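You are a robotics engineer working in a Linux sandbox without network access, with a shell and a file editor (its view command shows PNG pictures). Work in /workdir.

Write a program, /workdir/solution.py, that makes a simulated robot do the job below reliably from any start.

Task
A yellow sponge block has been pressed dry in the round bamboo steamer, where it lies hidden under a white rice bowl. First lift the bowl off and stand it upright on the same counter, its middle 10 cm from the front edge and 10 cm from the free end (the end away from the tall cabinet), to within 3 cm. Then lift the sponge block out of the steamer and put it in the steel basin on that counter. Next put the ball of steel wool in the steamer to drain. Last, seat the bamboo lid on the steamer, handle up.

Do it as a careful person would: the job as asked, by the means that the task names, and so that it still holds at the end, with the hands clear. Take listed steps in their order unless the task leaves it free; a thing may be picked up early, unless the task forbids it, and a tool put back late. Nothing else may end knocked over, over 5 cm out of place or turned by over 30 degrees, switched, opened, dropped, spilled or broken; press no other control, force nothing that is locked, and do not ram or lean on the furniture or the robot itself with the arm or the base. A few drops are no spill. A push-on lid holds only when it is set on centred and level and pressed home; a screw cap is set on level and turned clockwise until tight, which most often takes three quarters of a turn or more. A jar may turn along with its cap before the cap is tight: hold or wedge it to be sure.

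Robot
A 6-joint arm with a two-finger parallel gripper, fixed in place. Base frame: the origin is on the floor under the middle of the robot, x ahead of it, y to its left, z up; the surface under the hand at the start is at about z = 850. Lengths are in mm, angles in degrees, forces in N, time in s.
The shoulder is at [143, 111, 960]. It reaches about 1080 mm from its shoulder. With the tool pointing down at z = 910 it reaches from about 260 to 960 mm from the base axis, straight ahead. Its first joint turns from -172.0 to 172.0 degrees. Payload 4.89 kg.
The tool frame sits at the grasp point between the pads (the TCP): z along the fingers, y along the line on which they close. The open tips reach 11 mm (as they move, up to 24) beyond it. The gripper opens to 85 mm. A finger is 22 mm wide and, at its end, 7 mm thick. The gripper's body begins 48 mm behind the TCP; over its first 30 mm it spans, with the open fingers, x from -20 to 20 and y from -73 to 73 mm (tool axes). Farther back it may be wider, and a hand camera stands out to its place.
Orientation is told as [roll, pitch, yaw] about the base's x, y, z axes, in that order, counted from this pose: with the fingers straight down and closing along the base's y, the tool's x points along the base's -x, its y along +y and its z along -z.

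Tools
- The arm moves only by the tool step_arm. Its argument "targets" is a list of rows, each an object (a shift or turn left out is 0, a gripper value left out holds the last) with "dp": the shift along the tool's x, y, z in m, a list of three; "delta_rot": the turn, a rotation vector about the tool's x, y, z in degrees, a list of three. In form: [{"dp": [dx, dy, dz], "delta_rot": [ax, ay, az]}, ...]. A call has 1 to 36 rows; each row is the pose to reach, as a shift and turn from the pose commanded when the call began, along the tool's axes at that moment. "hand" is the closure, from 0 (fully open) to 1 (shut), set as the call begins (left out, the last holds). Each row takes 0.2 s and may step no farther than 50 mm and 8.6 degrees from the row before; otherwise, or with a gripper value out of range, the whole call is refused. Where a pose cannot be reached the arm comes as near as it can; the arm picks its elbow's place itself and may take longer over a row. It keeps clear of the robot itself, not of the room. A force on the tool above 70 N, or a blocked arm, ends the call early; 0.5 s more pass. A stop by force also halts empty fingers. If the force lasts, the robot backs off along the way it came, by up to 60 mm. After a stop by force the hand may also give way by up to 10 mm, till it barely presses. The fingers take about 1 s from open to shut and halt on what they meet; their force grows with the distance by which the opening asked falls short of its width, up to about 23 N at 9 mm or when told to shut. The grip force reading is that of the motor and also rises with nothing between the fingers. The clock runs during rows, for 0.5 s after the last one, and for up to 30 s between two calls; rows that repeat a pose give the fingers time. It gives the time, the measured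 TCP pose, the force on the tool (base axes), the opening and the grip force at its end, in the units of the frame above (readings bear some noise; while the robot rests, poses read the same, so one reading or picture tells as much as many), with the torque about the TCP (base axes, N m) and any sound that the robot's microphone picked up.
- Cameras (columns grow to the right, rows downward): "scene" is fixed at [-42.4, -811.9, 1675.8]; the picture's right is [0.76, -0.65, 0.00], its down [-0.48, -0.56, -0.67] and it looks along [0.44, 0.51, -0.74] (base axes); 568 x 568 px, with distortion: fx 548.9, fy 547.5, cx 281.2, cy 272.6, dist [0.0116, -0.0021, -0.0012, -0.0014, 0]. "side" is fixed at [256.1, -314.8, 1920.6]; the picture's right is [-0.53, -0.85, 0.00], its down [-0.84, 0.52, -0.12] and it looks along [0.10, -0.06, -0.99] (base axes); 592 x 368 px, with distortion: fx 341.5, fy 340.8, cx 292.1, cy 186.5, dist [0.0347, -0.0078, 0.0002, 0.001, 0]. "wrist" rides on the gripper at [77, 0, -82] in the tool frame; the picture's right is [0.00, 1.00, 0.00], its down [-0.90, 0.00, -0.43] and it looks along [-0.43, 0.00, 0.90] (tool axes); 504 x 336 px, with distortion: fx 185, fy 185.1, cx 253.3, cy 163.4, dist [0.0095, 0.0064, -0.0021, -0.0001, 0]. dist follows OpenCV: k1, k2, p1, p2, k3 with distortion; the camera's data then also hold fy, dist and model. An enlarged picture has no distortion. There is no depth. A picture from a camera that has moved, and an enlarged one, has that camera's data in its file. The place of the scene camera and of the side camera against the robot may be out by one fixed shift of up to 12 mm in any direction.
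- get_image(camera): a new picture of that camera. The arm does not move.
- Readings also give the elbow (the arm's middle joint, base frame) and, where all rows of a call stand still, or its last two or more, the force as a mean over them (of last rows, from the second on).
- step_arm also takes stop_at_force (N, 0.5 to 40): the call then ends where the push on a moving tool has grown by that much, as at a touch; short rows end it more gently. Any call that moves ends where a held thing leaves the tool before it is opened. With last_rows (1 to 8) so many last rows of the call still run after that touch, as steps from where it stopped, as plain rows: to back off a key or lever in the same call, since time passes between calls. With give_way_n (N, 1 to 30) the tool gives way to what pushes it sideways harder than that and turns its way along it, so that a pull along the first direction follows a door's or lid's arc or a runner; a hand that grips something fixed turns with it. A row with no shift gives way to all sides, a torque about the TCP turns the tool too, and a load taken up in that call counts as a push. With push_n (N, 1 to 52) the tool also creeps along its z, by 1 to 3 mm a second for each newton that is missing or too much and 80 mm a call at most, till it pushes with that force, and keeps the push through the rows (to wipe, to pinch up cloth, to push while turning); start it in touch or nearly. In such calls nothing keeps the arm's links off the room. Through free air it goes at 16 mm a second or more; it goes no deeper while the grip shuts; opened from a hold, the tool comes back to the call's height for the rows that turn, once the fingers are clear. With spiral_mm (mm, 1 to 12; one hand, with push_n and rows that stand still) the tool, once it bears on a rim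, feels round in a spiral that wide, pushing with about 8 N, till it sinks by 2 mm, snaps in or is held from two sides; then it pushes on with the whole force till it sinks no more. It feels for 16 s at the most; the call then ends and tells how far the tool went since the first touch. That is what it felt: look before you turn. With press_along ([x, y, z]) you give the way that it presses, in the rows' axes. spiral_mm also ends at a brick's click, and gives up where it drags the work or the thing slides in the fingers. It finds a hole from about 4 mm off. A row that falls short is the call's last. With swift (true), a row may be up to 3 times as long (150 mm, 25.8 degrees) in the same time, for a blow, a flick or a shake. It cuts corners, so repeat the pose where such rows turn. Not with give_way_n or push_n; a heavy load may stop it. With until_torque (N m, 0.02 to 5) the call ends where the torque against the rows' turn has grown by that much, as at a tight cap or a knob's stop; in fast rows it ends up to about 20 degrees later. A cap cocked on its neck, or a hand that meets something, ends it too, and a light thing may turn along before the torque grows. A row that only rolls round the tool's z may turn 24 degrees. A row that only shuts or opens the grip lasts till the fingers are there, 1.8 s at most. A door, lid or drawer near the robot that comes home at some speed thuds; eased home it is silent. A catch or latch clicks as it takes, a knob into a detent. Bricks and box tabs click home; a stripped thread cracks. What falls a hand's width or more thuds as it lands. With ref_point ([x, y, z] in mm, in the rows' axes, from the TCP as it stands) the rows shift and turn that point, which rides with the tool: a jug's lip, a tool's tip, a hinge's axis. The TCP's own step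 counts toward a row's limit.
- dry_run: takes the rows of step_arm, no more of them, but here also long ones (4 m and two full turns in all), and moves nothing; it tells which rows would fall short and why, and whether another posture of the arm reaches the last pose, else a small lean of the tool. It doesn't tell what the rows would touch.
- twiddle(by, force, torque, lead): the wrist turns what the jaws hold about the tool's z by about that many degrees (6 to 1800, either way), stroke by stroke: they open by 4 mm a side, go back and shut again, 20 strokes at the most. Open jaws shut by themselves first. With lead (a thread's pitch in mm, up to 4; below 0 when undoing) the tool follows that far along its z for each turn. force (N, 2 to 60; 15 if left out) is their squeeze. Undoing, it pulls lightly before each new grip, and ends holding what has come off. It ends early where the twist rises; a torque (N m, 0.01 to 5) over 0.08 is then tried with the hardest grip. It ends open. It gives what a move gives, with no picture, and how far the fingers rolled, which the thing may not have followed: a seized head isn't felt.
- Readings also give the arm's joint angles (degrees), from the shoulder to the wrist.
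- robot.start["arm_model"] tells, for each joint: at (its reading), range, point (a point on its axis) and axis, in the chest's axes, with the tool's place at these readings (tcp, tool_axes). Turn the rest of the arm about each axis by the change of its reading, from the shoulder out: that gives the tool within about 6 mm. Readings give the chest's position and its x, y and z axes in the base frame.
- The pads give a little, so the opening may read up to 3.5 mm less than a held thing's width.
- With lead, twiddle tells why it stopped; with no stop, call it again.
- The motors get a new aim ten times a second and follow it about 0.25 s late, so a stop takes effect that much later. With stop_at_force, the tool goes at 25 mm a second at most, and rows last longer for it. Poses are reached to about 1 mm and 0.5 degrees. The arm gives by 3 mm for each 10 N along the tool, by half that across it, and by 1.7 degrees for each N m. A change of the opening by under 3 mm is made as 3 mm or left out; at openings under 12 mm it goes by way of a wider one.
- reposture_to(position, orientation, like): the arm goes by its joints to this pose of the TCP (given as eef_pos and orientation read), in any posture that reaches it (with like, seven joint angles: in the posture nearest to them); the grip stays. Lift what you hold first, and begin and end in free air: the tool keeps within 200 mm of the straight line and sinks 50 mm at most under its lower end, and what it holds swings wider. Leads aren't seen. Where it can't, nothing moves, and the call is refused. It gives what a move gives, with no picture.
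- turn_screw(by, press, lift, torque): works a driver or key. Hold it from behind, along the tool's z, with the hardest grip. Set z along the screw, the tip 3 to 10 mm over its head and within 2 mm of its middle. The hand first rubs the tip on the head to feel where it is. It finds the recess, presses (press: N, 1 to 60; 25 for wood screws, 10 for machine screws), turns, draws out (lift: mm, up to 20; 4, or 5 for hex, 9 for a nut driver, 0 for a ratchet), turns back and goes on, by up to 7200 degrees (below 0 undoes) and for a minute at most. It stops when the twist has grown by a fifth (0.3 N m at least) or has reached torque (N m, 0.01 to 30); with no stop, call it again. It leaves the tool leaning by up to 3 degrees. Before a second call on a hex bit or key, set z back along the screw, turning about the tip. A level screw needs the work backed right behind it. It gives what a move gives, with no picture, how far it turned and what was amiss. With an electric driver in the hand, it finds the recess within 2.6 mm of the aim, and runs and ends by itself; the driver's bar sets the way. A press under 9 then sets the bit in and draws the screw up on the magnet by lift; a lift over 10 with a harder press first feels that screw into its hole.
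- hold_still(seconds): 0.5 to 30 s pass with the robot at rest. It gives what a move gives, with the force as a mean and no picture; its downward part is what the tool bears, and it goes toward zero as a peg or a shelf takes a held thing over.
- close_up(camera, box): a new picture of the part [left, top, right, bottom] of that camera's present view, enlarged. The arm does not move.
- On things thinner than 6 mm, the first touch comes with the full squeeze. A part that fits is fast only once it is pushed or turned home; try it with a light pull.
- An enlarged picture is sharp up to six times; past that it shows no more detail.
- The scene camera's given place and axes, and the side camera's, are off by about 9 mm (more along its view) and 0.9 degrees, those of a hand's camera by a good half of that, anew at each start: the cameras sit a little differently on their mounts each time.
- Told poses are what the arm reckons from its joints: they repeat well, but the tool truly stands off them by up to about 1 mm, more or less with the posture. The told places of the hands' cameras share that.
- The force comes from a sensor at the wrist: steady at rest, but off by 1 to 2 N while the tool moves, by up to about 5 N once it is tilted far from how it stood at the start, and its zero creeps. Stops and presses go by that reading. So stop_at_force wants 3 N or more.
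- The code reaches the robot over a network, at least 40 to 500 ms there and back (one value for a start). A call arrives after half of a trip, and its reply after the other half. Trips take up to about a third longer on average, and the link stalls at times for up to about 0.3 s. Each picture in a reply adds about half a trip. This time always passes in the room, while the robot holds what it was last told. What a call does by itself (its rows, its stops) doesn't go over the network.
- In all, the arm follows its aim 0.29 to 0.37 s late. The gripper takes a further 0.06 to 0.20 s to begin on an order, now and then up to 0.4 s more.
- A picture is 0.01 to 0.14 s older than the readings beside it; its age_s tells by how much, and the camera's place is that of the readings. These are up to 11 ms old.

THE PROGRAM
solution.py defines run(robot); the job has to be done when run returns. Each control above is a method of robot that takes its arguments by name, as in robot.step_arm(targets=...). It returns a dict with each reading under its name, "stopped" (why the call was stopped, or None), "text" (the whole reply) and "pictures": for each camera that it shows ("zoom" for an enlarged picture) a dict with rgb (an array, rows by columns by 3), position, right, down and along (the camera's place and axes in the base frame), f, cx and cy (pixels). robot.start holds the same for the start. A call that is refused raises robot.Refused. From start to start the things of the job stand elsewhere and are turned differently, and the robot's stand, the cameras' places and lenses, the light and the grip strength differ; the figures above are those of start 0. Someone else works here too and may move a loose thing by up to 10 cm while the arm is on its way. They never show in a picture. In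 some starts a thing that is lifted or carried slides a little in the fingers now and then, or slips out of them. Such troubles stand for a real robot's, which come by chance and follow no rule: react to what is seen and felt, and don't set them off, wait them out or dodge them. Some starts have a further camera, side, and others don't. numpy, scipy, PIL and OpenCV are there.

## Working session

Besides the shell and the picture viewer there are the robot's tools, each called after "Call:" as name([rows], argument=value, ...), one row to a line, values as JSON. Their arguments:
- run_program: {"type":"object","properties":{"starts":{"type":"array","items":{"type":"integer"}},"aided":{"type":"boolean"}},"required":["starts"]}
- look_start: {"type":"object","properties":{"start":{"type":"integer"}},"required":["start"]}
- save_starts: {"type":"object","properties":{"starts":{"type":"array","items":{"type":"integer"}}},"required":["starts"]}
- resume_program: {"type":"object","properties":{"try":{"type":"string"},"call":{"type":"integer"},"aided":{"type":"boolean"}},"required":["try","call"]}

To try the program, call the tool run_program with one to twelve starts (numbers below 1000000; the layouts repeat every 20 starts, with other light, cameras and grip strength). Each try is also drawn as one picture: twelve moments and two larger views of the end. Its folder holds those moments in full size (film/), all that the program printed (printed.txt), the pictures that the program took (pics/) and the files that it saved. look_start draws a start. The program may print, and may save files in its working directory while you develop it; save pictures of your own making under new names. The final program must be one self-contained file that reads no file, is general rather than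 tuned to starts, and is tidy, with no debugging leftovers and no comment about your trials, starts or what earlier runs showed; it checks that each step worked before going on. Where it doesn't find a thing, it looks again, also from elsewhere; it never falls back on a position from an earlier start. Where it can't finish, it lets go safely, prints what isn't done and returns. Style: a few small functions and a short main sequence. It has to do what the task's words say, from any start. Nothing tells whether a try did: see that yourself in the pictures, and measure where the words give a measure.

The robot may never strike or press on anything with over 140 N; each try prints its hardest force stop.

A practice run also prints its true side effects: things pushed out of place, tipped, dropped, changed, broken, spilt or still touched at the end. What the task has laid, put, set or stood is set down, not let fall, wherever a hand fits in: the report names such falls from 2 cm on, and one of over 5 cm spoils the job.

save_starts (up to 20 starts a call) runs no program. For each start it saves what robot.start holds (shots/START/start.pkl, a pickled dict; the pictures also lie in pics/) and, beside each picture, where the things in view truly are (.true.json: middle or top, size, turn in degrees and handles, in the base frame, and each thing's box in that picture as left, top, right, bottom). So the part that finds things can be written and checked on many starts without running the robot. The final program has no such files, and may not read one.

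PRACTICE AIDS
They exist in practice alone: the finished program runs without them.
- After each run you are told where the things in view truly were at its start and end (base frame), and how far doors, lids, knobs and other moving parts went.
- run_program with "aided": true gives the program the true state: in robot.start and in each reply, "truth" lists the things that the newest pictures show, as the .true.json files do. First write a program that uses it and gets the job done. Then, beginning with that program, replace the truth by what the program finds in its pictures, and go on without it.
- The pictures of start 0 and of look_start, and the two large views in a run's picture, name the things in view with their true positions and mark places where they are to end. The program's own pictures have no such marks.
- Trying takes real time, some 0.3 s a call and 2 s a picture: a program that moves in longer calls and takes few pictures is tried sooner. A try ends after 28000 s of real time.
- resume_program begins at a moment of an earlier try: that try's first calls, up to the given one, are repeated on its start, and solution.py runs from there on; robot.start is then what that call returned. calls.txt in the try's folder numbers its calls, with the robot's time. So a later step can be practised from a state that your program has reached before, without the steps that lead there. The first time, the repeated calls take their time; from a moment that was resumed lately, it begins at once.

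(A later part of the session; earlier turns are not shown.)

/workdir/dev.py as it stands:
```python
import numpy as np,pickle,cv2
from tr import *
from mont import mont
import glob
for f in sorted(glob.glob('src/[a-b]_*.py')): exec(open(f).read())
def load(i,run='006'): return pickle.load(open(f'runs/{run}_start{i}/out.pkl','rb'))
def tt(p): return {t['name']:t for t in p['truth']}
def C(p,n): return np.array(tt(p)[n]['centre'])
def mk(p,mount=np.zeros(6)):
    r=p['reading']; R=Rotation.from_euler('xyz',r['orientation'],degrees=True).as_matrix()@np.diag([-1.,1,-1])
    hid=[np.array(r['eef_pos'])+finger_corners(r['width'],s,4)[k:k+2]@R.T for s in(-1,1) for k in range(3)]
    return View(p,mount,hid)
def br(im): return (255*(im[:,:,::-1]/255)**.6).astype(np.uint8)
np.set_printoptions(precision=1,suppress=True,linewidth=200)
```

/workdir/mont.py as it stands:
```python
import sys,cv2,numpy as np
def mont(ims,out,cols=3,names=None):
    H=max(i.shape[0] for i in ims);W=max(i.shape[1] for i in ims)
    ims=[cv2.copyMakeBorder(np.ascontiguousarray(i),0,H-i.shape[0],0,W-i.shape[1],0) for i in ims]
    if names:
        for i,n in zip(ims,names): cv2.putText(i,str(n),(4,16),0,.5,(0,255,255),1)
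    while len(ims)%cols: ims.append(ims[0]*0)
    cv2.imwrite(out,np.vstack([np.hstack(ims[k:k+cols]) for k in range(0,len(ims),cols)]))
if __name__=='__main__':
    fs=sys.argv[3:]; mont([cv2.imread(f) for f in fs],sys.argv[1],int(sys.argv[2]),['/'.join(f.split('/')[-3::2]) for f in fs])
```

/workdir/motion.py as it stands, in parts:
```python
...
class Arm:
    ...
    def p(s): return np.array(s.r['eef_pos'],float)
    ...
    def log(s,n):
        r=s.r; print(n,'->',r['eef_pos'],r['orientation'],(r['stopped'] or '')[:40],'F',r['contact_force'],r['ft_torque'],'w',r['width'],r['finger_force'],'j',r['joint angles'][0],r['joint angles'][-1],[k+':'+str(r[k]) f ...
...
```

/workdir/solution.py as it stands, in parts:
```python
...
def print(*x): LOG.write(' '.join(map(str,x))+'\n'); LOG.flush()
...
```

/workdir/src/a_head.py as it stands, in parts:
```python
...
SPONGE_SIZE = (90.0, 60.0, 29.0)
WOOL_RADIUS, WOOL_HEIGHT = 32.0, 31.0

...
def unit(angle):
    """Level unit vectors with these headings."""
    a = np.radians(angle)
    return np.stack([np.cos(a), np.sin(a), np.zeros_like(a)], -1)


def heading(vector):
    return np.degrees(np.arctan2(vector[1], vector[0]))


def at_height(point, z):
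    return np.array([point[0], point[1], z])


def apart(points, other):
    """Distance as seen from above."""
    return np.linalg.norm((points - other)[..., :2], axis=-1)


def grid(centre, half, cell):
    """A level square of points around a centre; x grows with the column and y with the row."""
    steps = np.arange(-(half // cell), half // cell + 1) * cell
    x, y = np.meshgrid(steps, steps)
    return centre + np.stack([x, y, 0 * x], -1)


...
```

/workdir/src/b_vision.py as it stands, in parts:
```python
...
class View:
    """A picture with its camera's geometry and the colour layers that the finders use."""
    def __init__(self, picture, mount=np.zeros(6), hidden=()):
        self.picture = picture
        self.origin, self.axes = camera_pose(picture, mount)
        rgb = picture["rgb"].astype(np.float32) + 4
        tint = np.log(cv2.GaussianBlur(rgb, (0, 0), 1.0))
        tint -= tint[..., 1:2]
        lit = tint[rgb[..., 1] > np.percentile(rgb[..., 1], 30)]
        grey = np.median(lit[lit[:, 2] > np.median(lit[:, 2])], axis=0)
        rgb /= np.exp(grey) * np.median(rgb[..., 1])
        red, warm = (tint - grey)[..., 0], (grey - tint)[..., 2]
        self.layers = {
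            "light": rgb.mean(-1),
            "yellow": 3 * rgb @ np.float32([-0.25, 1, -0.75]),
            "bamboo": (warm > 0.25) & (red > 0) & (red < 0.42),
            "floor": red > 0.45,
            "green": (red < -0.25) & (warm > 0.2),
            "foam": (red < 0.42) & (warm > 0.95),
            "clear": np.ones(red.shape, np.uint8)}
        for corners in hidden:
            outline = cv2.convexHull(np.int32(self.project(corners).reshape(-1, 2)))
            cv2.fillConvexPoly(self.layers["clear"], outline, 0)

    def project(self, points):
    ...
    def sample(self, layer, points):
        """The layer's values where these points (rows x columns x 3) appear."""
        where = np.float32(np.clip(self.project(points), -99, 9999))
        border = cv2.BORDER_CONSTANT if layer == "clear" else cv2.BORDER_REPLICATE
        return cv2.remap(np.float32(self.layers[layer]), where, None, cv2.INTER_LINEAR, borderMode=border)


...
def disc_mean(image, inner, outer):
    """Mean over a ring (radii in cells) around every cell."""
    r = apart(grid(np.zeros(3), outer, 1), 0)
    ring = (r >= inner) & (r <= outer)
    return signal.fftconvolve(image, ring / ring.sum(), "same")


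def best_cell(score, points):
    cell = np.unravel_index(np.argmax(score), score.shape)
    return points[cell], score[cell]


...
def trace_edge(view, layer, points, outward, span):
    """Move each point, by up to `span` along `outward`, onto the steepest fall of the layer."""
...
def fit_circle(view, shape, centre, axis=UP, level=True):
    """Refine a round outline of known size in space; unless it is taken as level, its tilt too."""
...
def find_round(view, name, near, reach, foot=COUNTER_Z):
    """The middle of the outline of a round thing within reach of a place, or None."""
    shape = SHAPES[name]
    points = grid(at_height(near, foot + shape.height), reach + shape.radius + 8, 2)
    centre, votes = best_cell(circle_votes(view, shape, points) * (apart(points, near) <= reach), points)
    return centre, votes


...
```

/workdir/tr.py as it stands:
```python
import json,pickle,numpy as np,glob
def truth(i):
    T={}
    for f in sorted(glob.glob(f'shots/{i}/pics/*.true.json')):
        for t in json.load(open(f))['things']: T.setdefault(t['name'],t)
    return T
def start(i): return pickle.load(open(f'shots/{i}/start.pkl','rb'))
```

View /workdir/pics/a.png

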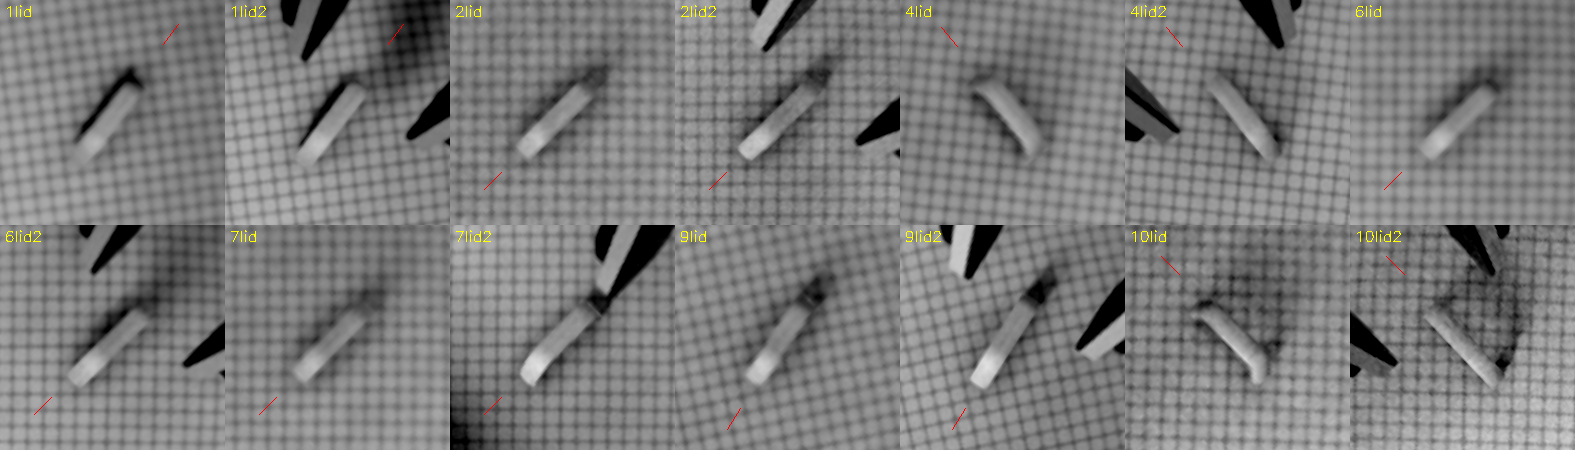

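```bash
cd /workdir; cat > src/b_vision2.py <<'E'


def find_handle(view, lid):
    """The heading (0 to 180) of the lid's handle, which shows as a light ridge between shadows."""
    def ridge(angle):
        along, across = np.meshgrid(np.arange(-15, 15.1, 1.0), np.arange(-11, 11.1, 0.5))
        points = lid.centre + 18 * lid.axis + along[..., None] * unit(angle) + across[..., None] * unit(angle + 90)
        profile = np.log(view.sample("light", points)).mean(1)
        return np.convolve(profile, np.repeat([-1, 0, 1, 0, -1], [6, 4, 12, 4, 6]) / 12, "valid").max()

    angles = np.arange(0.0, 180.0, 2.0)
    scores = ndimage.gaussian_filter1d([ridge(a) for a in angles], 2, mode="wrap")
    return angles[scores.argmax()], scores.max()


def find_sponge(view, near, reach, foot):
    """The sponge's middle, the heading of its long side and its width as it lies, or None."""
    points = grid(at_height(near, foot + SPONGE_SIZE[2]), reach + 60, 1)
    for layers in (["green"], ["green", "foam"]):
        mask = sum(view.sample(layer, points) for layer in layers) * view.sample("clear", points) > 0.5
        labels, count = ndimage.label(ndimage.binary_opening(mask, iterations=3))
        if count:
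            blob = points[labels == np.bincount(labels[labels > 0]).argmax()]
            middle, (length, width), angle = cv2.minAreaRect(np.float32(blob[:, :2]))
            if length < width:
                length, width, angle = width, length, angle + 90
            if 70 < length < 115 and 45 < width < 80 and len(blob) > 0.7 * length * width:
                return at_height(middle, foot), angle, width, length
    return None


def find_wool(view, near, reach, foot, allowed):
    """The middle of the steel wool: a round patch that is rough in every direction."""
    points = grid(at_height(near, foot + 0.7 * WOOL_HEIGHT), reach + 56, 1.5)
    plan = np.log(view.sample("light", points))
    plan -= ndimage.gaussian_filter(plan, 4)
    gx, gy = ndimage.gaussian_filter(plan, 0.8, (0, 1)), ndimage.gaussian_filter(plan, 0.8, (1, 0))
    xx, xy, yy = (ndimage.gaussian_filter(g, 2.5) for g in (gx * gx, gx * gy, gy * gy))
    rough = np.sqrt(np.maximum(xx + yy - np.hypot(xx - yy, 2 * xy), 0))
    usable = view.sample("clear", points) * (1 - view.sample("bamboo", points))
    rough = np.tanh(rough / 0.025) * usable
    radius = WOOL_RADIUS / 1.5
    score = disc_mean(rough, 0, radius) - disc_mean(rough, radius + 3, radius + 10)
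    return best_cell(score * allowed(points) * (apart(points, near) <= reach), points)


def find_corner(view, inside):
    """The counter's free corner, where floor shows past two edges: (corner, front, end) or None.

    `front` and `end` point out over the edge that faces the robot and over the free end.
    """
    cell, steps = 3, np.arange(-150, 480, 3.0)
    u, v = np.meshgrid(steps, steps)
    best = (0, None, None, None)
    for angle, turn in product(heading(-inside) + np.arange(-70, 71, 3), (-90, 90)):
        points = at_height(inside, COUNTER_Z) + u[..., None] * unit(angle) + v[..., None] * unit(angle + turn)
        floor = view.sample("floor", points) * view.sample("clear", points)
        past_front = ndimage.uniform_filter1d(np.roll(floor, -2, 1) - np.roll(floor, 2, 1), 61, 0, origin=30)
        past_end = ndimage.uniform_filter1d(np.roll(floor, -2, 0) - np.roll(floor, 2, 0), 61, 1, origin=30)
        score = np.maximum(past_front, 0) * np.maximum(past_end, 0) * (np.minimum(u, v) > 30) * (np.maximum(u, v) < 460)
        corner, score = best_cell(score, points)
        if score > best[0]:
            best = (score, corner, angle, turn)
    score, corner, angle, turn = best
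    if score < 0.15:
        return None
    for span in (12, 6):
        back = np.arange(8, 240, 3.0)[:, None]
        edges = [trace_edge(view, "plain", corner - back * unit(angle + turn - out), unit(angle + out + 0 * back[:, 0]), span)
                 for out in (0, turn)]
        fit = optimize.least_squares(
            lambda p: np.concatenate([(e - corner - [p[0], p[1], 0]) @ unit(angle + out + p[2])
                                      for e, out in zip(edges, (0, turn))]), np.zeros(3), loss="cauchy")
        corner, angle = corner + [*fit.x[:2], 0], angle + fit.x[2]
    return corner, angle, turn, score, np.mean(abs(fit.fun) < 2), len(fit.fun)
E
sed -i 's|            "yellow": 3|            "plain": rgb @ np.float32([-1, 1, 1]),\n&|' src/b_vision.py
python3 - <<'E'
from dev import *
import time
M=pickle.load(open('M.pkl','rb'))
for i in range(1,11):
    o=load(i); T=truth(i); top=np.array(T['top of the drawer unit']['top']); corner=top+300*unit(135)+215*unit(225); s=f'{i} '
    for k in('v1','c3'):
        t0=time.time(); r=find_corner(mk(o[k],M[i]),C(o[k],'bamboo steamer'))
        s+=' none |' if r is None else f'{(r[0]-corner)@unit(135):.1f} {(r[0]-corner)@unit(225):.1f} {r[1]:.1f} {r[2]} {r[3]:.2f} {r[4]:.2f} {r[5]} |'
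    for k in('lid','lid2'):
        if k in o:
            v=mk(o[k],M[i]); t=tt(o[k])['steamer lid']; c=fit_circle(v,SHAPES['lid'],np.array(t['centre'])+[0,0,4]); a,sc=find_handle(v,c); s+=f" h {(a-t['yaw']+90)%180-90:.0f} {sc:.2f}"
    for k in('sp','sp2'):
        t=C(o[k],'sponge'); r=find_sponge(mk(o[k],M[i]),t+[20,10,0],100,869); s+=' none' if r is None else f" | sp {(r[0]-t)[:2]} {r[1]:.0f} {r[2]:.0f} {r[3]:.0f}"
    print(s)
for i in range(1,11):
    o=load(i); T=truth(i); top=np.array(T['top of the drawer unit']['top']); s=f'{i} '
    for k in('v2','v3','wool','wool2','st'):
        if k not in o or 'steel scourer' not in tt(o[k]): continue
        t=C(o[k],'steel scourer'); v=mk(o[k],M[i]); Tk={**T,**tt(o[k])}
        def allowed(P):
            ok=(abs((P-top)@unit(135))<290)&(abs((P-top)@unit(225))<205)
            for n,r in(('steel basin',105),('bamboo steamer',120),('steamer lid',120)): ok&=apart(P,np.array(Tk[n]['centre']))>r
            return ok|(k=='st')
        near,reach=(top,380) if k[0]=='v' else (t+[20,20,0],120)
        c,sc=find_wool(v,near,reach,t[2]-15,allowed); c2,sc2=find_wool(v,near,reach,t[2]-15,lambda P:allowed(P)&(apart(P,t)>60))
        s+=f'{k} {(c-t)[:2]} {sc:.2f}/{sc2:.2f} | '
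    for k in('v2','v3','spheld2','basin'):
        if 'steel basin' not in tt(o[k]): continue
        t=C(o[k],'steel basin'); c,sc=find_round(mk(o[k],M[i]),'basin',top if k[0]=='v' else t,300 if k[0]=='v' else 120); s+=f' b{(c-t)[:2]} {sc:.2f}'
    print(s)
E
```

```text
1 -1.5 -4.2 135.1 90 0.83 0.92 152 |-2.3 -4.4 135.2 90 0.31 0.98 98 | h 1 0.38 h 1 0.42 | sp [-0.5  1.5] 135 62 91 | sp [-0.5  2. ] 135 62 91
2 -0.7 -3.2 135.0 90 0.92 0.97 154 | none | h 1 0.33 h 3 0.28 | sp [-1.7  0.2] 135 63 92 | sp [-1.  1.] 135 62 93
3 -2.9 -0.9 135.5 90 0.88 0.84 153 |-2.2 -1.5 135.2 90 0.30 0.94 99 | | sp [-1.   0.5] 135 63 93 | sp [-1.   1.5] 135 62 93
4 -3.5 -0.5 135.6 90 0.82 0.99 154 |-2.4 -0.9 135.5 90 0.34 1.00 108 | h 2 0.34 h 0 0.29 | sp [-2.2  0.8] 136 63 93 | sp [-2.5  1.5] 135 62 92
5 -0.4 -3.4 135.0 90 0.91 0.96 155 |0.3 -3.6 134.8 90 0.23 0.98 111 | | sp [-2.   0.5] 135 63 93 | sp [-2.   1.5] 135 62 93
6 -3.4 -1.6 135.4 90 0.84 0.98 153 |-3.0 -2.0 135.2 90 0.22 1.00 110 | h 3 0.26 h 3 0.32 | sp [-0.7  1.2] 135 63 92 | sp [0.  1.5] 135 62 94
7 0.3 -2.7 134.8 90 0.92 0.98 154 | none | h 1 0.23 h -1 0.29 | sp [-1.5 -0. ] 135 63 93 | sp [-1.2  0.2] 135 62 93
8 -0.0 -3.1 134.9 90 0.92 0.99 153 | none | | sp [-2.2  1.2] 135 62 91 | sp [-2.   1.5] 135 62 93
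9 0.3 -3.7 134.7 90 0.84 0.89 155 |0.3 -3.7 134.6 90 0.33 0.97 100 | h -1 0.25 h -3 0.24 | sp [-2.2 -0.3] 135 63 92 | sp [-2.2  0.2] 135 62 93
10 0.9 -3.6 134.9 90 0.94 0.93 151 | none | h -1 0.33 h -1 0.25 | sp [-2.  1.] 135 64 93 | sp [-2.   1.5] 135 63 93
1 v2 [8. 3.] 0.35/0.31 | v3 [15.5  9. ] 0.32/0.32 | wool [105.5 -11.5] 0.34/0.34 | wool2 [102.5 -38.5] 0.39/0.39 | st [21.5 18.5] 0.00/0.00 |  b[ 0. -4.] 0.85 b[ 2. -4.] 0.67 b[4. 2.] 0.53 b[ 2. -2.] 0.55
2 v2 [ -8.5 -11.5] 0.34/0.29 | v3 [ -2.5 -11.5] 0.32/0.30 | wool [108.5  -7. ] 0.36/0.36 | wool2 [ 95.  -29.5] 0.38/0.38 | st [ -5.5 137. ] 0.09/0.09 |  b[-3.  2.] 0.84 b[ 1. -4.] 0.54 b[0. 4.] 0.37 b[0. 6.] 0.50
3 v2 [-5.5  8.5] 0.40/0.19 | v3 [ 5.  14.5] 0.31/0.30 | wool [-2.5 14. ] 0.37/0.16 | wool2 [-13.  17.] 0.34/0.21 |  b[-3. -5.] 0.77 b[ 3. -5.] 0.74 b[-2.  0.] 0.57 b[ 0. -2.] 0.82
4 v2 [-11.   11.5] 0.41/0.25 | v3 [-3.5 13. ] 0.44/0.26 | wool [11.  5.] 0.37/0.19 | wool2 [-5.5 18.5] 0.36/0.19 | st [-1.   0.5] 0.93/0.29 |  b[-3.  3.] 0.84 b[-1. -5.] 0.83 b[-2.  2.] 0.37 b[-2.  0.] 0.86
5 v2 [-5.5 17.5] 0.40/0.29 | v3 [-1.  17.5] 0.39/0.30 | wool [-11.5  12.5] 0.40/0.18 | wool2 [-13.  17.] 0.40/0.17 |  b[-2.  3.] 0.85 b[0. 3.] 0.80 b[10. 12.] 0.31 b[0. 0.] 0.77
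6 v2 [ 1. -9.] 0.42/0.25 | v3 [-2. 12.] 0.42/0.26 | wool [-10.   12.5] 0.39/0.22 | wool2 [-14.5  14. ] 0.40/0.17 | st [-1.   0.5] 0.83/0.30 |  b[0. 3.] 0.81 b[2. 3.] 0.79 b[4. 6.] 0.32 b[66. 64.] 0.33
7 v2 [22. 18.] 0.38/0.27 | v3 [ 1.  16.5] 0.40/0.32 | wool [12.5 -1. ] 0.33/0.23 | wool2 [  9.5 125. ] 0.43/0.43 | st [-1.   3.5] 0.85/0.18 |  b[-2.  3.] 0.84 b[0. 3.] 0.80 b[0. 2.] 0.34 b[2. 0.] 0.70
8 v2 [-14.5  14.5] 0.38/0.29 | v3 [-10.   17.5] 0.38/0.28 | wool [-13.  14.] 0.38/0.07 | wool2 [-14.5  15.5] 0.39/0.11 |  b[-2.  4.] 0.83 b[0. 4.] 0.84 b[-2.  4.] 0.66 b[-2.  2.] 0.88
9 v2 [-13.    0.5] 0.44/0.35 | v3 [ -4. -10.] 0.40/0.35 | wool [ 9.5 -2.5] 0.38/0.15 | wool2 [  2.  -14.5] 0.39/0.15 | st [-2.5  0.5] 0.91/0.27 |  b[-3.  3.] 0.84 b[5. 1.] 0.55 b[-2.  2.] 0.36 b[110. -32.] 0.21
10 v2 [-186.  297.] 0.34/0.34 | v3 [ 15.  367.5] 0.34/0.34 | wool [ -5.5 -16. ] 0.25/0.21 | wool2 [  5.  123.5] 0.30/0.30 | st [-25.   8.] 0.26/0.17 |  b[ 1. -1.] 0.79 b[339.  49.] 0.41 b[0. 4.] 0.36 b[-4.  2.] 0.80
```

```bash
cd /workdir; python3 - <<'E'
from dev import *
M=pickle.load(open('M.pkl','rb'))
ims=[];ns=[]
for i,k in((1,'v2'),(1,'wool2'),(7,'wool2'),(10,'v2'),(10,'wool'),(2,'v2')):
    p=load(i)[k]; v=mk(p,M[i]); t=C(p,'steel scourer'); P=grid(at_height(t,872),200,1.5)
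    plan=np.log(v.sample('light',P)); L=np.clip(128+100*plan,0,255).astype(np.uint8)
    plan -= ndimage.gaussian_filter(plan, 4)
    gx, gy = ndimage.gaussian_filter(plan, 0.8, (0, 1)), ndimage.gaussian_filter(plan, 0.8, (1, 0))
    xx, xy, yy = (ndimage.gaussian_filter(g, 2.5) for g in (gx * gx, gx * gy, gy * gy))
    rough = np.sqrt(np.maximum(xx + yy - np.hypot(xx - yy, 2 * xy), 0))
    print(i,k,np.median(rough[apart(P,t)<28]).round(4),np.median(rough[(apart(P,t)>45)&(apart(P,t)<60)]).round(4))
    ims.append(cv2.cvtColor(np.vstack([L,np.clip(rough*2000,0,255).astype(np.uint8)]),cv2.COLOR_GRAY2BGR)); ns.append(f'{i}{k}')
mont(ims,'pics/a.png',6,ns)
E
```

```text
1 v2 0.0423 0.006
1 wool2 0.0414 0.0177
7 wool2 0.123 0.0166
10 v2 0.0926 0.0109
10 wool 0.119 0.0137
2 v2 0.0622 0.0086
```

View /workdir/pics/a.png

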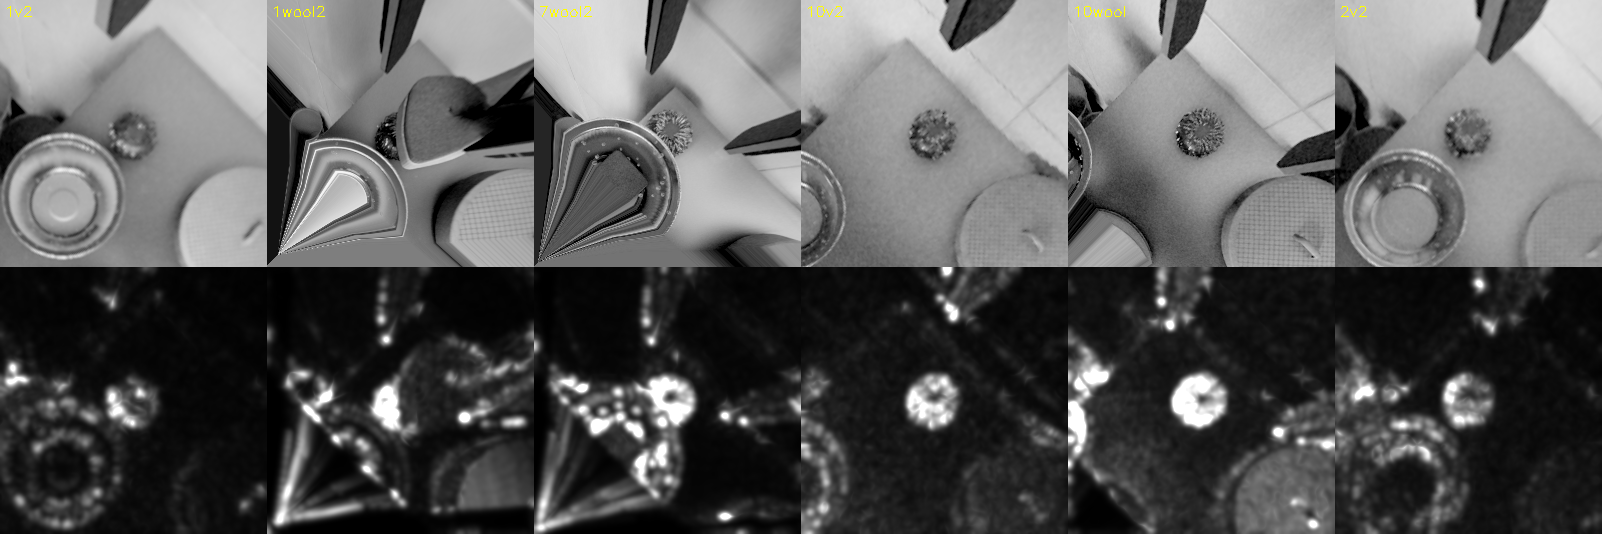

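```bash
cd /workdir; python3 - <<'E'
s=open('src/b_vision2.py').read()
s=s.replace('''    rough = np.tanh(rough / 0.025) * usable
    radius = WOOL_RADIUS / 1.5
    score = disc_mean(rough, 0, radius) - disc_mean(rough, radius + 3, radius + 10)
''','''    rough = np.log(np.minimum(rough, 0.12) * usable + 0.015)
    radius = (WOOL_RADIUS + 4) / 1.5
    score = disc_mean(rough, 0, radius) - disc_mean(rough, radius + 1, radius + 9)
''').replace('reach + 56, 1.5','reach + 54, 1.5')
open('src/b_vision2.py','w').write(s)
E
python3 - <<'E'
from dev import *
M=pickle.load(open('M.pkl','rb'))
for i in range(1,11):
    o=load(i); T=truth(i); top=np.array(T['top of the drawer unit']['top']); s=f'{i} '
    for k in('v2','v3','wool','wool2','st'):
        if k not in o or 'steel scourer' not in tt(o[k]): continue
        t=C(o[k],'steel scourer'); v=mk(o[k],M[i]); Tk={**T,**tt(o[k])}
        def allowed(P):
            ok=(abs((P-top)@unit(135))<290)&(abs((P-top)@unit(225))<205)
            for n,r in(('steel basin',100),('bamboo steamer',120),('steamer lid',120)): ok&=apart(P,np.array(Tk[n]['centre']))>r
            return ok|(k=='st')
        near,reach=(top,380) if k[0]=='v' else (t+[20,20,0],120)
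        c,sc=find_wool(v,near,reach,t[2]-15,allowed); c2,sc2=find_wool(v,near,reach,t[2]-15,lambda P:allowed(P)&(apart(P,t)>60))
        s+=f'{k} {(c-t)[:2]} {sc:.2f}/{sc2:.2f} | '
    print(s)
print('scene')
for i in range(20):
    T=truth(i); S=start(i); s=f'{i} '
    for cam in('scene','side'):
        v=View(S['pictures'][cam]); P=grid(np.array([0,0,850+55.]),1000,5)
        mask=v.sample('bamboo',P)*v.sample('clear',P); 
        ring=disc_mean(mask,80/5,100/5)-disc_mean(mask,125/5,145/5)
        hollow=disc_mean(mask,0,40/5)
        st,a=best_cell(ring*(1-hollow),P); ld,b=best_cell(ring*hollow,P)
        s+=f"{cam} st {(st-T['bamboo steamer']['centre'])[:2]} {a:.2f} lid {(ld-T['steamer lid']['centre'])[:2]} {b:.2f} | "
    print(s)
E
```

```text
1 v2 [-4.   4.5] 0.75/0.42 | v3 [-1.   4.5] 0.71/0.46 | wool [102.5 -13. ] 0.44/0.44 | wool2 [-34.  11.] 0.71/0.50 | st [138.5  24.5] 0.00/0.00 | 
2 v2 [-4. -1.] 0.81/0.39 | v3 [2. 5.] 0.90/0.38 | wool [105.5  -7. ] 0.58/0.58 | wool2 [ 96.5 -31. ] 0.63/0.63 | st [ -5.5 137. ] 0.12/0.12 | 
3 v2 [-5.5  7. ] 0.59/0.22 | v3 [2.  8.5] 0.51/0.36 | wool [-2.5  8. ] 0.92/0.20 | wool2 [-8.5 11. ] 0.95/0.31 | 
4 v2 [-3.5  7. ] 0.84/0.29 | v3 [-0.5  2.5] 1.00/0.44 | wool [-2.5  6.5] 1.14/0.31 | wool2 [-5.5  9.5] 1.01/0.24 | st [0.5 0.5] 1.65/0.36 | 
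5 v2 [-4.   8.5] 0.94/0.38 | v3 [-2.5  5.5] 1.02/0.46 | wool [-5.5  5. ] 1.01/0.22 | wool2 [-8.5 12.5] 0.96/0.21 | 
6 v2 [-2.  3.] 0.84/0.37 | v3 [-2.  3.] 0.80/0.32 | wool [-5.5  5. ] 1.08/0.22 | wool2 [-8.5  9.5] 1.03/0.19 | st [-2.5  2. ] 1.30/0.34 | 
7 v2 [22. 18.] 0.51/0.36 | v3 [-0.5  7.5] 0.84/0.42 | wool [2. 2.] 0.87/0.37 | wool2 [ 8. -1.] 0.94/0.54 | st [-5.5  3.5] 1.31/0.19 | 
8 v2 [-5.5  4. ] 0.80/0.40 | v3 [-2.5 10. ] 0.92/0.41 | wool [-4.  8.] 0.98/0.09 | wool2 [-8.5 11. ] 0.95/0.13 | 
9 v2 [-5.5  0.5] 0.99/0.47 | v3 [-5.5  5. ] 0.96/0.53 | wool [-5.5  2. ] 1.06/0.18 | wool2 [-5.5  6.5] 1.03/0.18 | st [-1.  2.] 1.56/0.33 | 
10 v2 [-4.5  1.5] 0.90/0.51 | v3 [-3.   4.5] 0.87/0.52 | wool [-7.  2.] 0.89/0.23 | wool2 [-8.5  8. ] 0.83/0.34 | st [ 0.5 -2.5] 0.79/0.23 | 
scene
0 scene st [-5. 16.] 0.66 lid [-47.  -9.] 0.92 | side st [20.  6.] 0.77 lid [ 8. 11.] 0.94 | 
1 scene st [18. -6.] 0.58 lid [-38. -23.] 0.95 | side st [  8. -21.] 0.83 lid [ -3. -18.] 0.99 | 
2 scene st [ 14. -40.] 0.59 lid [28. 11.] 0.95 | side st [ 14. -10.] 0.99 lid [13. -4.] 0.91 | 
3 scene st [-11. -19.] 0.71 lid [-40. -33.] 0.80 | side st [-6. -4.] 0.99 lid [10. -3.] 0.92 | 
4 scene st [ 0. -4.] 0.74 lid [ 8. 36.] 0.93 | side st [ 5. -9.] 0.99 lid [-12.  -4.] 0.94 | 
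5 scene st [-5. 14.] 0.61 lid [-21.   4.] 0.96 | side st [5. 9.] 0.99 lid [-1.  4.] 0.88 | 
6 scene st [-11. -25.] 0.72 lid [ 3. 21.] 0.96 | side st [ 4. 25.] 0.58 lid [3. 1.] 0.96 | 
7 scene st [-29.  -7.] 0.70 lid [-5. 25.] 0.95 | side st [11. 18.] 0.93 lid [-5. 10.] 0.96 | 
8 scene st [4. 5.] 0.79 lid [-26.  -9.] 0.91 | side st [-6. -5.] 0.99 lid [4. 1.] 0.93 | 
9 scene st [10. 11.] 0.72 lid [-33.   4.] 0.96 | side st [-5. 11.] 0.99 lid [-18.  19.] 0.95 | 
10 scene st [25. 21.] 0.74 lid [-5. -3.] 0.98 | side st [-5. -4.] 0.98 lid [-5. -3.] 0.87 | 
11 scene st [-14.   6.] 0.51 lid [-56. -32.] 0.92 | side st [-9.  6.] 0.89 lid [-21.   8.] 0.92 | 
12 scene st [12.  7.] 0.68 lid [22. 46.] 0.91 | side st [7. 2.] 0.98 lid [-8. -9.] 0.87 | 
13 scene st [ 1. -8.] 0.75 lid [19. 18.] 0.96 | side st [11. 12.] 1.00 lid [-6. 13.] 0.89 | 
14 scene st [-6. 10.] 0.79 lid [ 2. 45.] 0.94 | side st [ 4. -5.] 0.99 lid [-18.   0.] 0.94 | 
15 scene st [ 13. -41.] 0.47 lid [18. -8.] 0.82 | side st [ 3. -1.] 0.99 lid [-2. 12.] 0.91 | 
16 scene st [-19. -22.] 0.66 lid [-40. -31.] 0.97 | side st [-4. -7.] 0.99 lid [-20.   9.] 0.93 | 
17 scene st [-24. -37.] 0.57 lid [-10.  19.] 0.94 | side st [ -4. -12.] 1.00 lid [-15.   4.] 0.96 | 
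18 scene st [-3.  2.] 0.58 lid [-43.  15.] 0.81 | side st [-3. -3.] 1.00 lid [-3. -5.] 0.90 | 
19 scene st [-38. -17.] 0.62 lid [-3. 22.] 0.91 | side st [ 7. -2.] 0.98 lid [12. -8.] 0.90 | 
```

```bash
cd /workdir; sed -i 's/foot + 0.7 \* WOOL_HEIGHT/foot + 0.45 * WOOL_HEIGHT/' src/b_vision2.py; python3 - <<'E'
from dev import *
M=pickle.load(open('M.pkl','rb'))
ims=[];ns=[]
for i in (3,4,5,6,8,9,10):
    o=load(i); s=f'{i} '
    for k in('v2','v3','wool','wool2'):
        t=C(o[k],'steel scourer'); v=mk(o[k],M[i])
        c,sc=find_wool(v,t+[7,7,0],30,850,lambda P:1)
        s+=f'{k} {(c-t)@unit(135):.1f} {(c-t)@unit(225):.1f} {sc:.2f} | '
        if k[0]=='w':
            P=grid(at_height(t,864),55,.5); L=np.clip(128+80*np.log(v.sample('light',P)),0,255).astype(np.uint8); L=cv2.cvtColor(L,cv2.COLOR_GRAY2BGR)
            cv2.circle(L,(110,110),64,(0,255,0),1); cv2.circle(L,tuple(np.int32(110+(c-t)[:2]*2)),64,(0,0,255),1); L[v.sample('clear',P)<.5,0]=255; ims.append(L); ns.append(f'{i}{k}')
    print(s)
mont(ims,'pics/a.png',7,ns)
E
```

```text
3 v2 4.2 0.7 0.57 | v3 2.1 -5.7 0.49 | wool 5.3 -4.6 0.85 | wool2 10.6 -3.5 0.85 | 
4 v2 3.2 -2.5 0.80 | v3 -1.1 1.8 0.95 | wool 3.2 -2.5 1.05 | wool2 9.5 -2.5 0.88 | 
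5 v2 5.3 -2.5 0.90 | v3 3.2 -0.4 0.96 | wool 6.4 0.7 0.93 | wool2 11.7 -2.5 0.88 | 
6 v2 0.0 -1.4 0.79 | v3 1.1 -0.4 0.75 | wool 5.3 -0.4 0.99 | wool2 9.5 -0.4 0.94 | 
8 v2 3.2 1.8 0.76 | v3 7.4 -2.5 0.88 | wool 7.4 -2.5 0.91 | wool2 11.7 -0.4 0.89 | 
9 v2 -0.0 4.9 0.94 | v3 6.4 2.8 0.91 | wool 3.2 3.9 0.95 | wool2 8.5 -1.4 0.88 | 
10 v2 2.1 2.8 0.84 | v3 4.2 2.8 0.80 | wool 6.4 4.9 0.79 | wool2 9.5 -0.4 0.73 | 
```

View /workdir/pics/a.png

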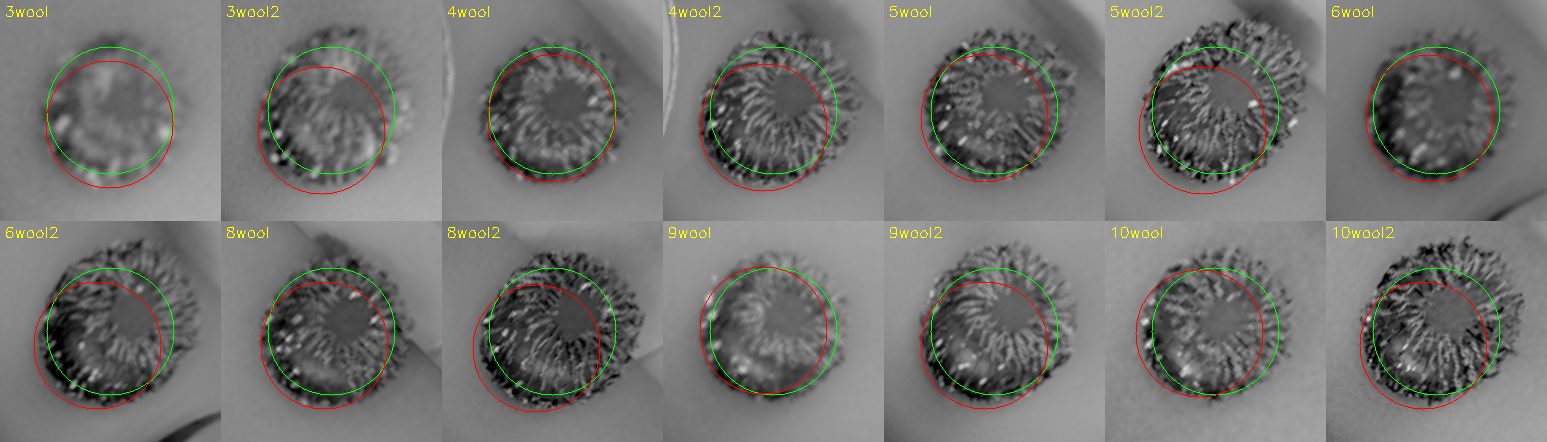

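```bash
cd /workdir; python3 - <<'E'
s=open('src/b_vision2.py').read()
i=s.index('    rough = np.log(np.minimum'); j=s.index('def find_corner')
s=s[:i]+'''    rough = np.log(np.minimum(rough, 0.12) * usable + 0.015)
    inner, outer = disc_mean(rough, 0, WOOL_RADIUS / 1.5), disc_mean(rough, WOOL_RADIUS / 1.5 + 7, WOOL_RADIUS / 1.5 + 14)
    score = (inner - outer) * allowed(points) * (apart(points, near) <= reach)
    middle, contrast = best_cell(score, points)
    patch = rough > (inner + outer).flat[score.argmax()] / 2
    for _ in range(3):
        middle = points[patch & (apart(points, middle) < WOOL_RADIUS + 14)].mean(0)
    return middle, contrast


'''+s[j:]
s=s.replace('foot + 0.45 * WOOL_HEIGHT), reach + 54','foot + 0.55 * WOOL_HEIGHT), reach + 60')
open('src/b_vision2.py','w').write(s)
E
sed -i 's/WOOL_RADIUS, WOOL_HEIGHT = 32.0, 31.0/WOOL_RADIUS, WOOL_HEIGHT = 35.0, 31.0/' src/a_head.py
python3 - <<'E'
from dev import *
M=pickle.load(open('M.pkl','rb'))
def cyl(c,r,z0,z1): return np.array([at_height(c,z)+r*unit(np.arange(0,360,15.)) for z in(z0,z1)])
for i in range(1,11):
    o=load(i); T=truth(i); top=np.array(T['top of the drawer unit']['top']); s=f'{i} '
    for k in('v2','v3','wool','wool2','st'):
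        if k not in o or 'steel scourer' not in tt(o[k]) or (i<3 and k[0]!='v'): continue
        t=C(o[k],'steel scourer'); v=mk(o[k],M[i]); Tk={**T,**tt(o[k])}
        cv2.fillConvexPoly(v.layers['clear'],cv2.convexHull(np.int32(v.project(cyl(Tk['steel basin']['centre'],92,895,904)).reshape(-1,2))),0)
        def allowed(P):
            ok=(abs((P-top)@unit(135))<290)&(abs((P-top)@unit(225))<205)
            for n,r in(('steel basin',80),('bamboo steamer',120),('steamer lid',120)): ok&=apart(P,np.array(Tk[n]['centre']))>r
            return ok|(k=='st')
        near,reach=(top,380) if k[0]=='v' else (t+[20,20,0],120)
        c,sc=find_wool(v,near,reach,t[2]-15,allowed); c2,sc2=find_wool(v,near,reach,t[2]-15,lambda P:allowed(P)&(apart(P,t)>70))
        s+=f'{k} {(c-t)@unit(135):.1f} {(c-t)@unit(225):.1f} {sc:.2f}/{sc2:.2f} | '
    print(s)
E
```

```text
1 v2 3.6 -0.9 1.20/0.35 | v3 2.3 -0.8 1.11/0.46 | 
2 v2 0.7 2.4 1.20/0.43 | v3 0.6 0.7 1.25/0.52 | 
3 v2 7.3 -0.5 0.70/0.27 | v3 5.0 -2.0 0.70/0.41 | wool 3.4 -1.3 1.19/0.22 | wool2 3.0 -0.0 1.32/0.23 | 
4 v2 -0.1 -2.8 1.21/0.32 | v3 -1.2 -0.1 1.36/0.55 | wool 2.0 -1.2 1.67/0.27 | wool2 0.8 -0.8 1.63/0.13 | st -0.5 -0.1 1.79/0.40 | 
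5 v2 -1.3 0.2 1.39/0.46 | v3 -0.1 0.1 1.53/0.54 | wool -1.4 0.8 1.58/0.33 | wool2 -3.6 -0.2 1.38/0.22 | 
6 v2 -0.2 -0.4 1.16/0.28 | v3 0.3 0.1 1.10/0.32 | wool 0.3 -0.2 1.52/0.18 | wool2 -1.3 0.2 1.46/0.21 | st -1.2 -0.4 1.41/0.38 | 
7 v2 8.6 -17.6 0.59/0.40 | v3 1.2 -0.1 1.21/0.43 | wool -15.2 -0.4 1.15/0.12 | wool2 -18.7 -1.8 1.16/0.15 | st 1.7 -1.4 1.42/0.21 | 
8 v2 -0.3 -1.8 1.20/0.41 | v3 0.9 -0.4 1.31/0.53 | wool 0.0 -1.5 1.47/0.18 | wool2 0.0 -2.9 1.49/0.14 | 
9 v2 1.0 2.4 1.31/0.42 | v3 4.5 1.5 1.36/0.56 | wool 1.7 2.1 1.54/0.22 | wool2 0.0 0.7 1.62/0.22 | st 0.6 1.1 1.70/0.35 | 
10 v2 0.4 2.0 1.35/0.58 | v3 2.1 1.4 1.38/0.57 | wool -0.1 2.6 1.39/0.25 | wool2 -2.2 2.2 1.31/0.41 | st 1.7 1.8 1.22/0.27 | <stdin>:9: RuntimeWarning: invalid value encountered in cast
```

```bash
cd /workdir; grep -B1 -A7 " wool {" runs/006_start7/log.txt | cut -c1-150; python3 - <<'E'
from dev import *
M=pickle.load(open('M.pkl','rb'))
for i in (3,4,5,7,8,10):
    p=load(i)['basin']; t=C(p,'sponge'); r=find_sponge(mk(p,M[i]),t,100,857); print(i,None if r is None else (r[0]-t,r[1:]))
E
```

```text
go [ 447. -816. 1030.] -> [420.2, -789.7, 1026.3] [-0.2, -0.5, -45.1]  F [-0.4, -0.1, 0.5] [0.01, -0.07, 0.02] w 85.3 0.0 j -74.4 -29.3 []
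    wool {'centre': [482.0, -851.0, 865.0], 'corners': [[474.0, -879.0, 867.0], [511.0, -859.0, 869.0], [490.0, -822.0, 864.0], [455.0, -840.0, 864.0]
go [ 469. -838.  947.] -> [470.0, -837.7, 946.6] [0.3, -14.8, -45.2]  F [0.2, -0.5, 1.1] [0.11, 0.05, 0.04] w 85.3 0.1 j -74.1 -28.1 []
    wool2 {'centre': [482.0, -851.0, 865.0], 'corners': [[474.0, -879.0, 867.0], [511.0, -859.0, 869.0], [490.0, -822.0, 864.0], [455.0, -840.0, 864.0
go [ 469. -838.  947.] -> [468.9, -838.5, 946.7] [-0.2, -14.8, -44.6]  F [0.0, -0.2, 0.4] [0.05, 0.0, 0.01] w 85.3 0.0 j -74.1 -28.7 []
    wool2 {'centre': [482.0, -851.0, 865.0], 'corners': [[474.0, -879.0, 867.0], [511.0, -859.0, 869.0], [490.0, -822.0, 864.0], [455.0, -840.0, 864.0
go [ 482. -851.  879.] -> [482.1, -851.5, 879.0] [-0.3, -15.3, -45.1]  F [-0.6, -0.3, 0.7] [0.08, -0.08, 0.05] w 85.3 0.1 j -73.5 -27.6 []
grip 0 -> [481.8, -851.7, 881.8] [-0.1, -15.5, -45.1]  F [-1.0, -0.8, 6.4] [0.05, 0.0, 0.03] w 12.5 38.3 j -73.6 -27.6 []
go [ 476. -846.  971.] -> [476.5, -846.4, 967.7] [0.1, -15.3, -45.2]  F [-1.0, -0.6, 0.7] [0.14, -0.12, 0.06] w 6.5 14.3 j -73.9 -27.8 []
3 (array([ -0.5,   0.9, -15. ]), (138.36646270751953, 63.861976623535156, 94.58880615234375))
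4 (array([ -1.7,   0.3, -13. ]), (119.05460548400879, 64.78475952148438, 96.15728759765625))
5 (array([  1.9,  -0.7, -18. ]), (137.48955154418945, 65.79100036621094, 99.3315200805664))
7 (array([  0.4,  -1. , -14. ]), (137.12109756469727, 64.79988098144531, 95.57720947265625))
8 (array([ -1.5,  -0.1, -14. ]), (136.6365737915039, 65.63313293457031, 96.24845886230469))
10 (array([ -1. ,   0.5, -14. ]), (135.0, 65.76092529296875, 95.45940399169922))
```

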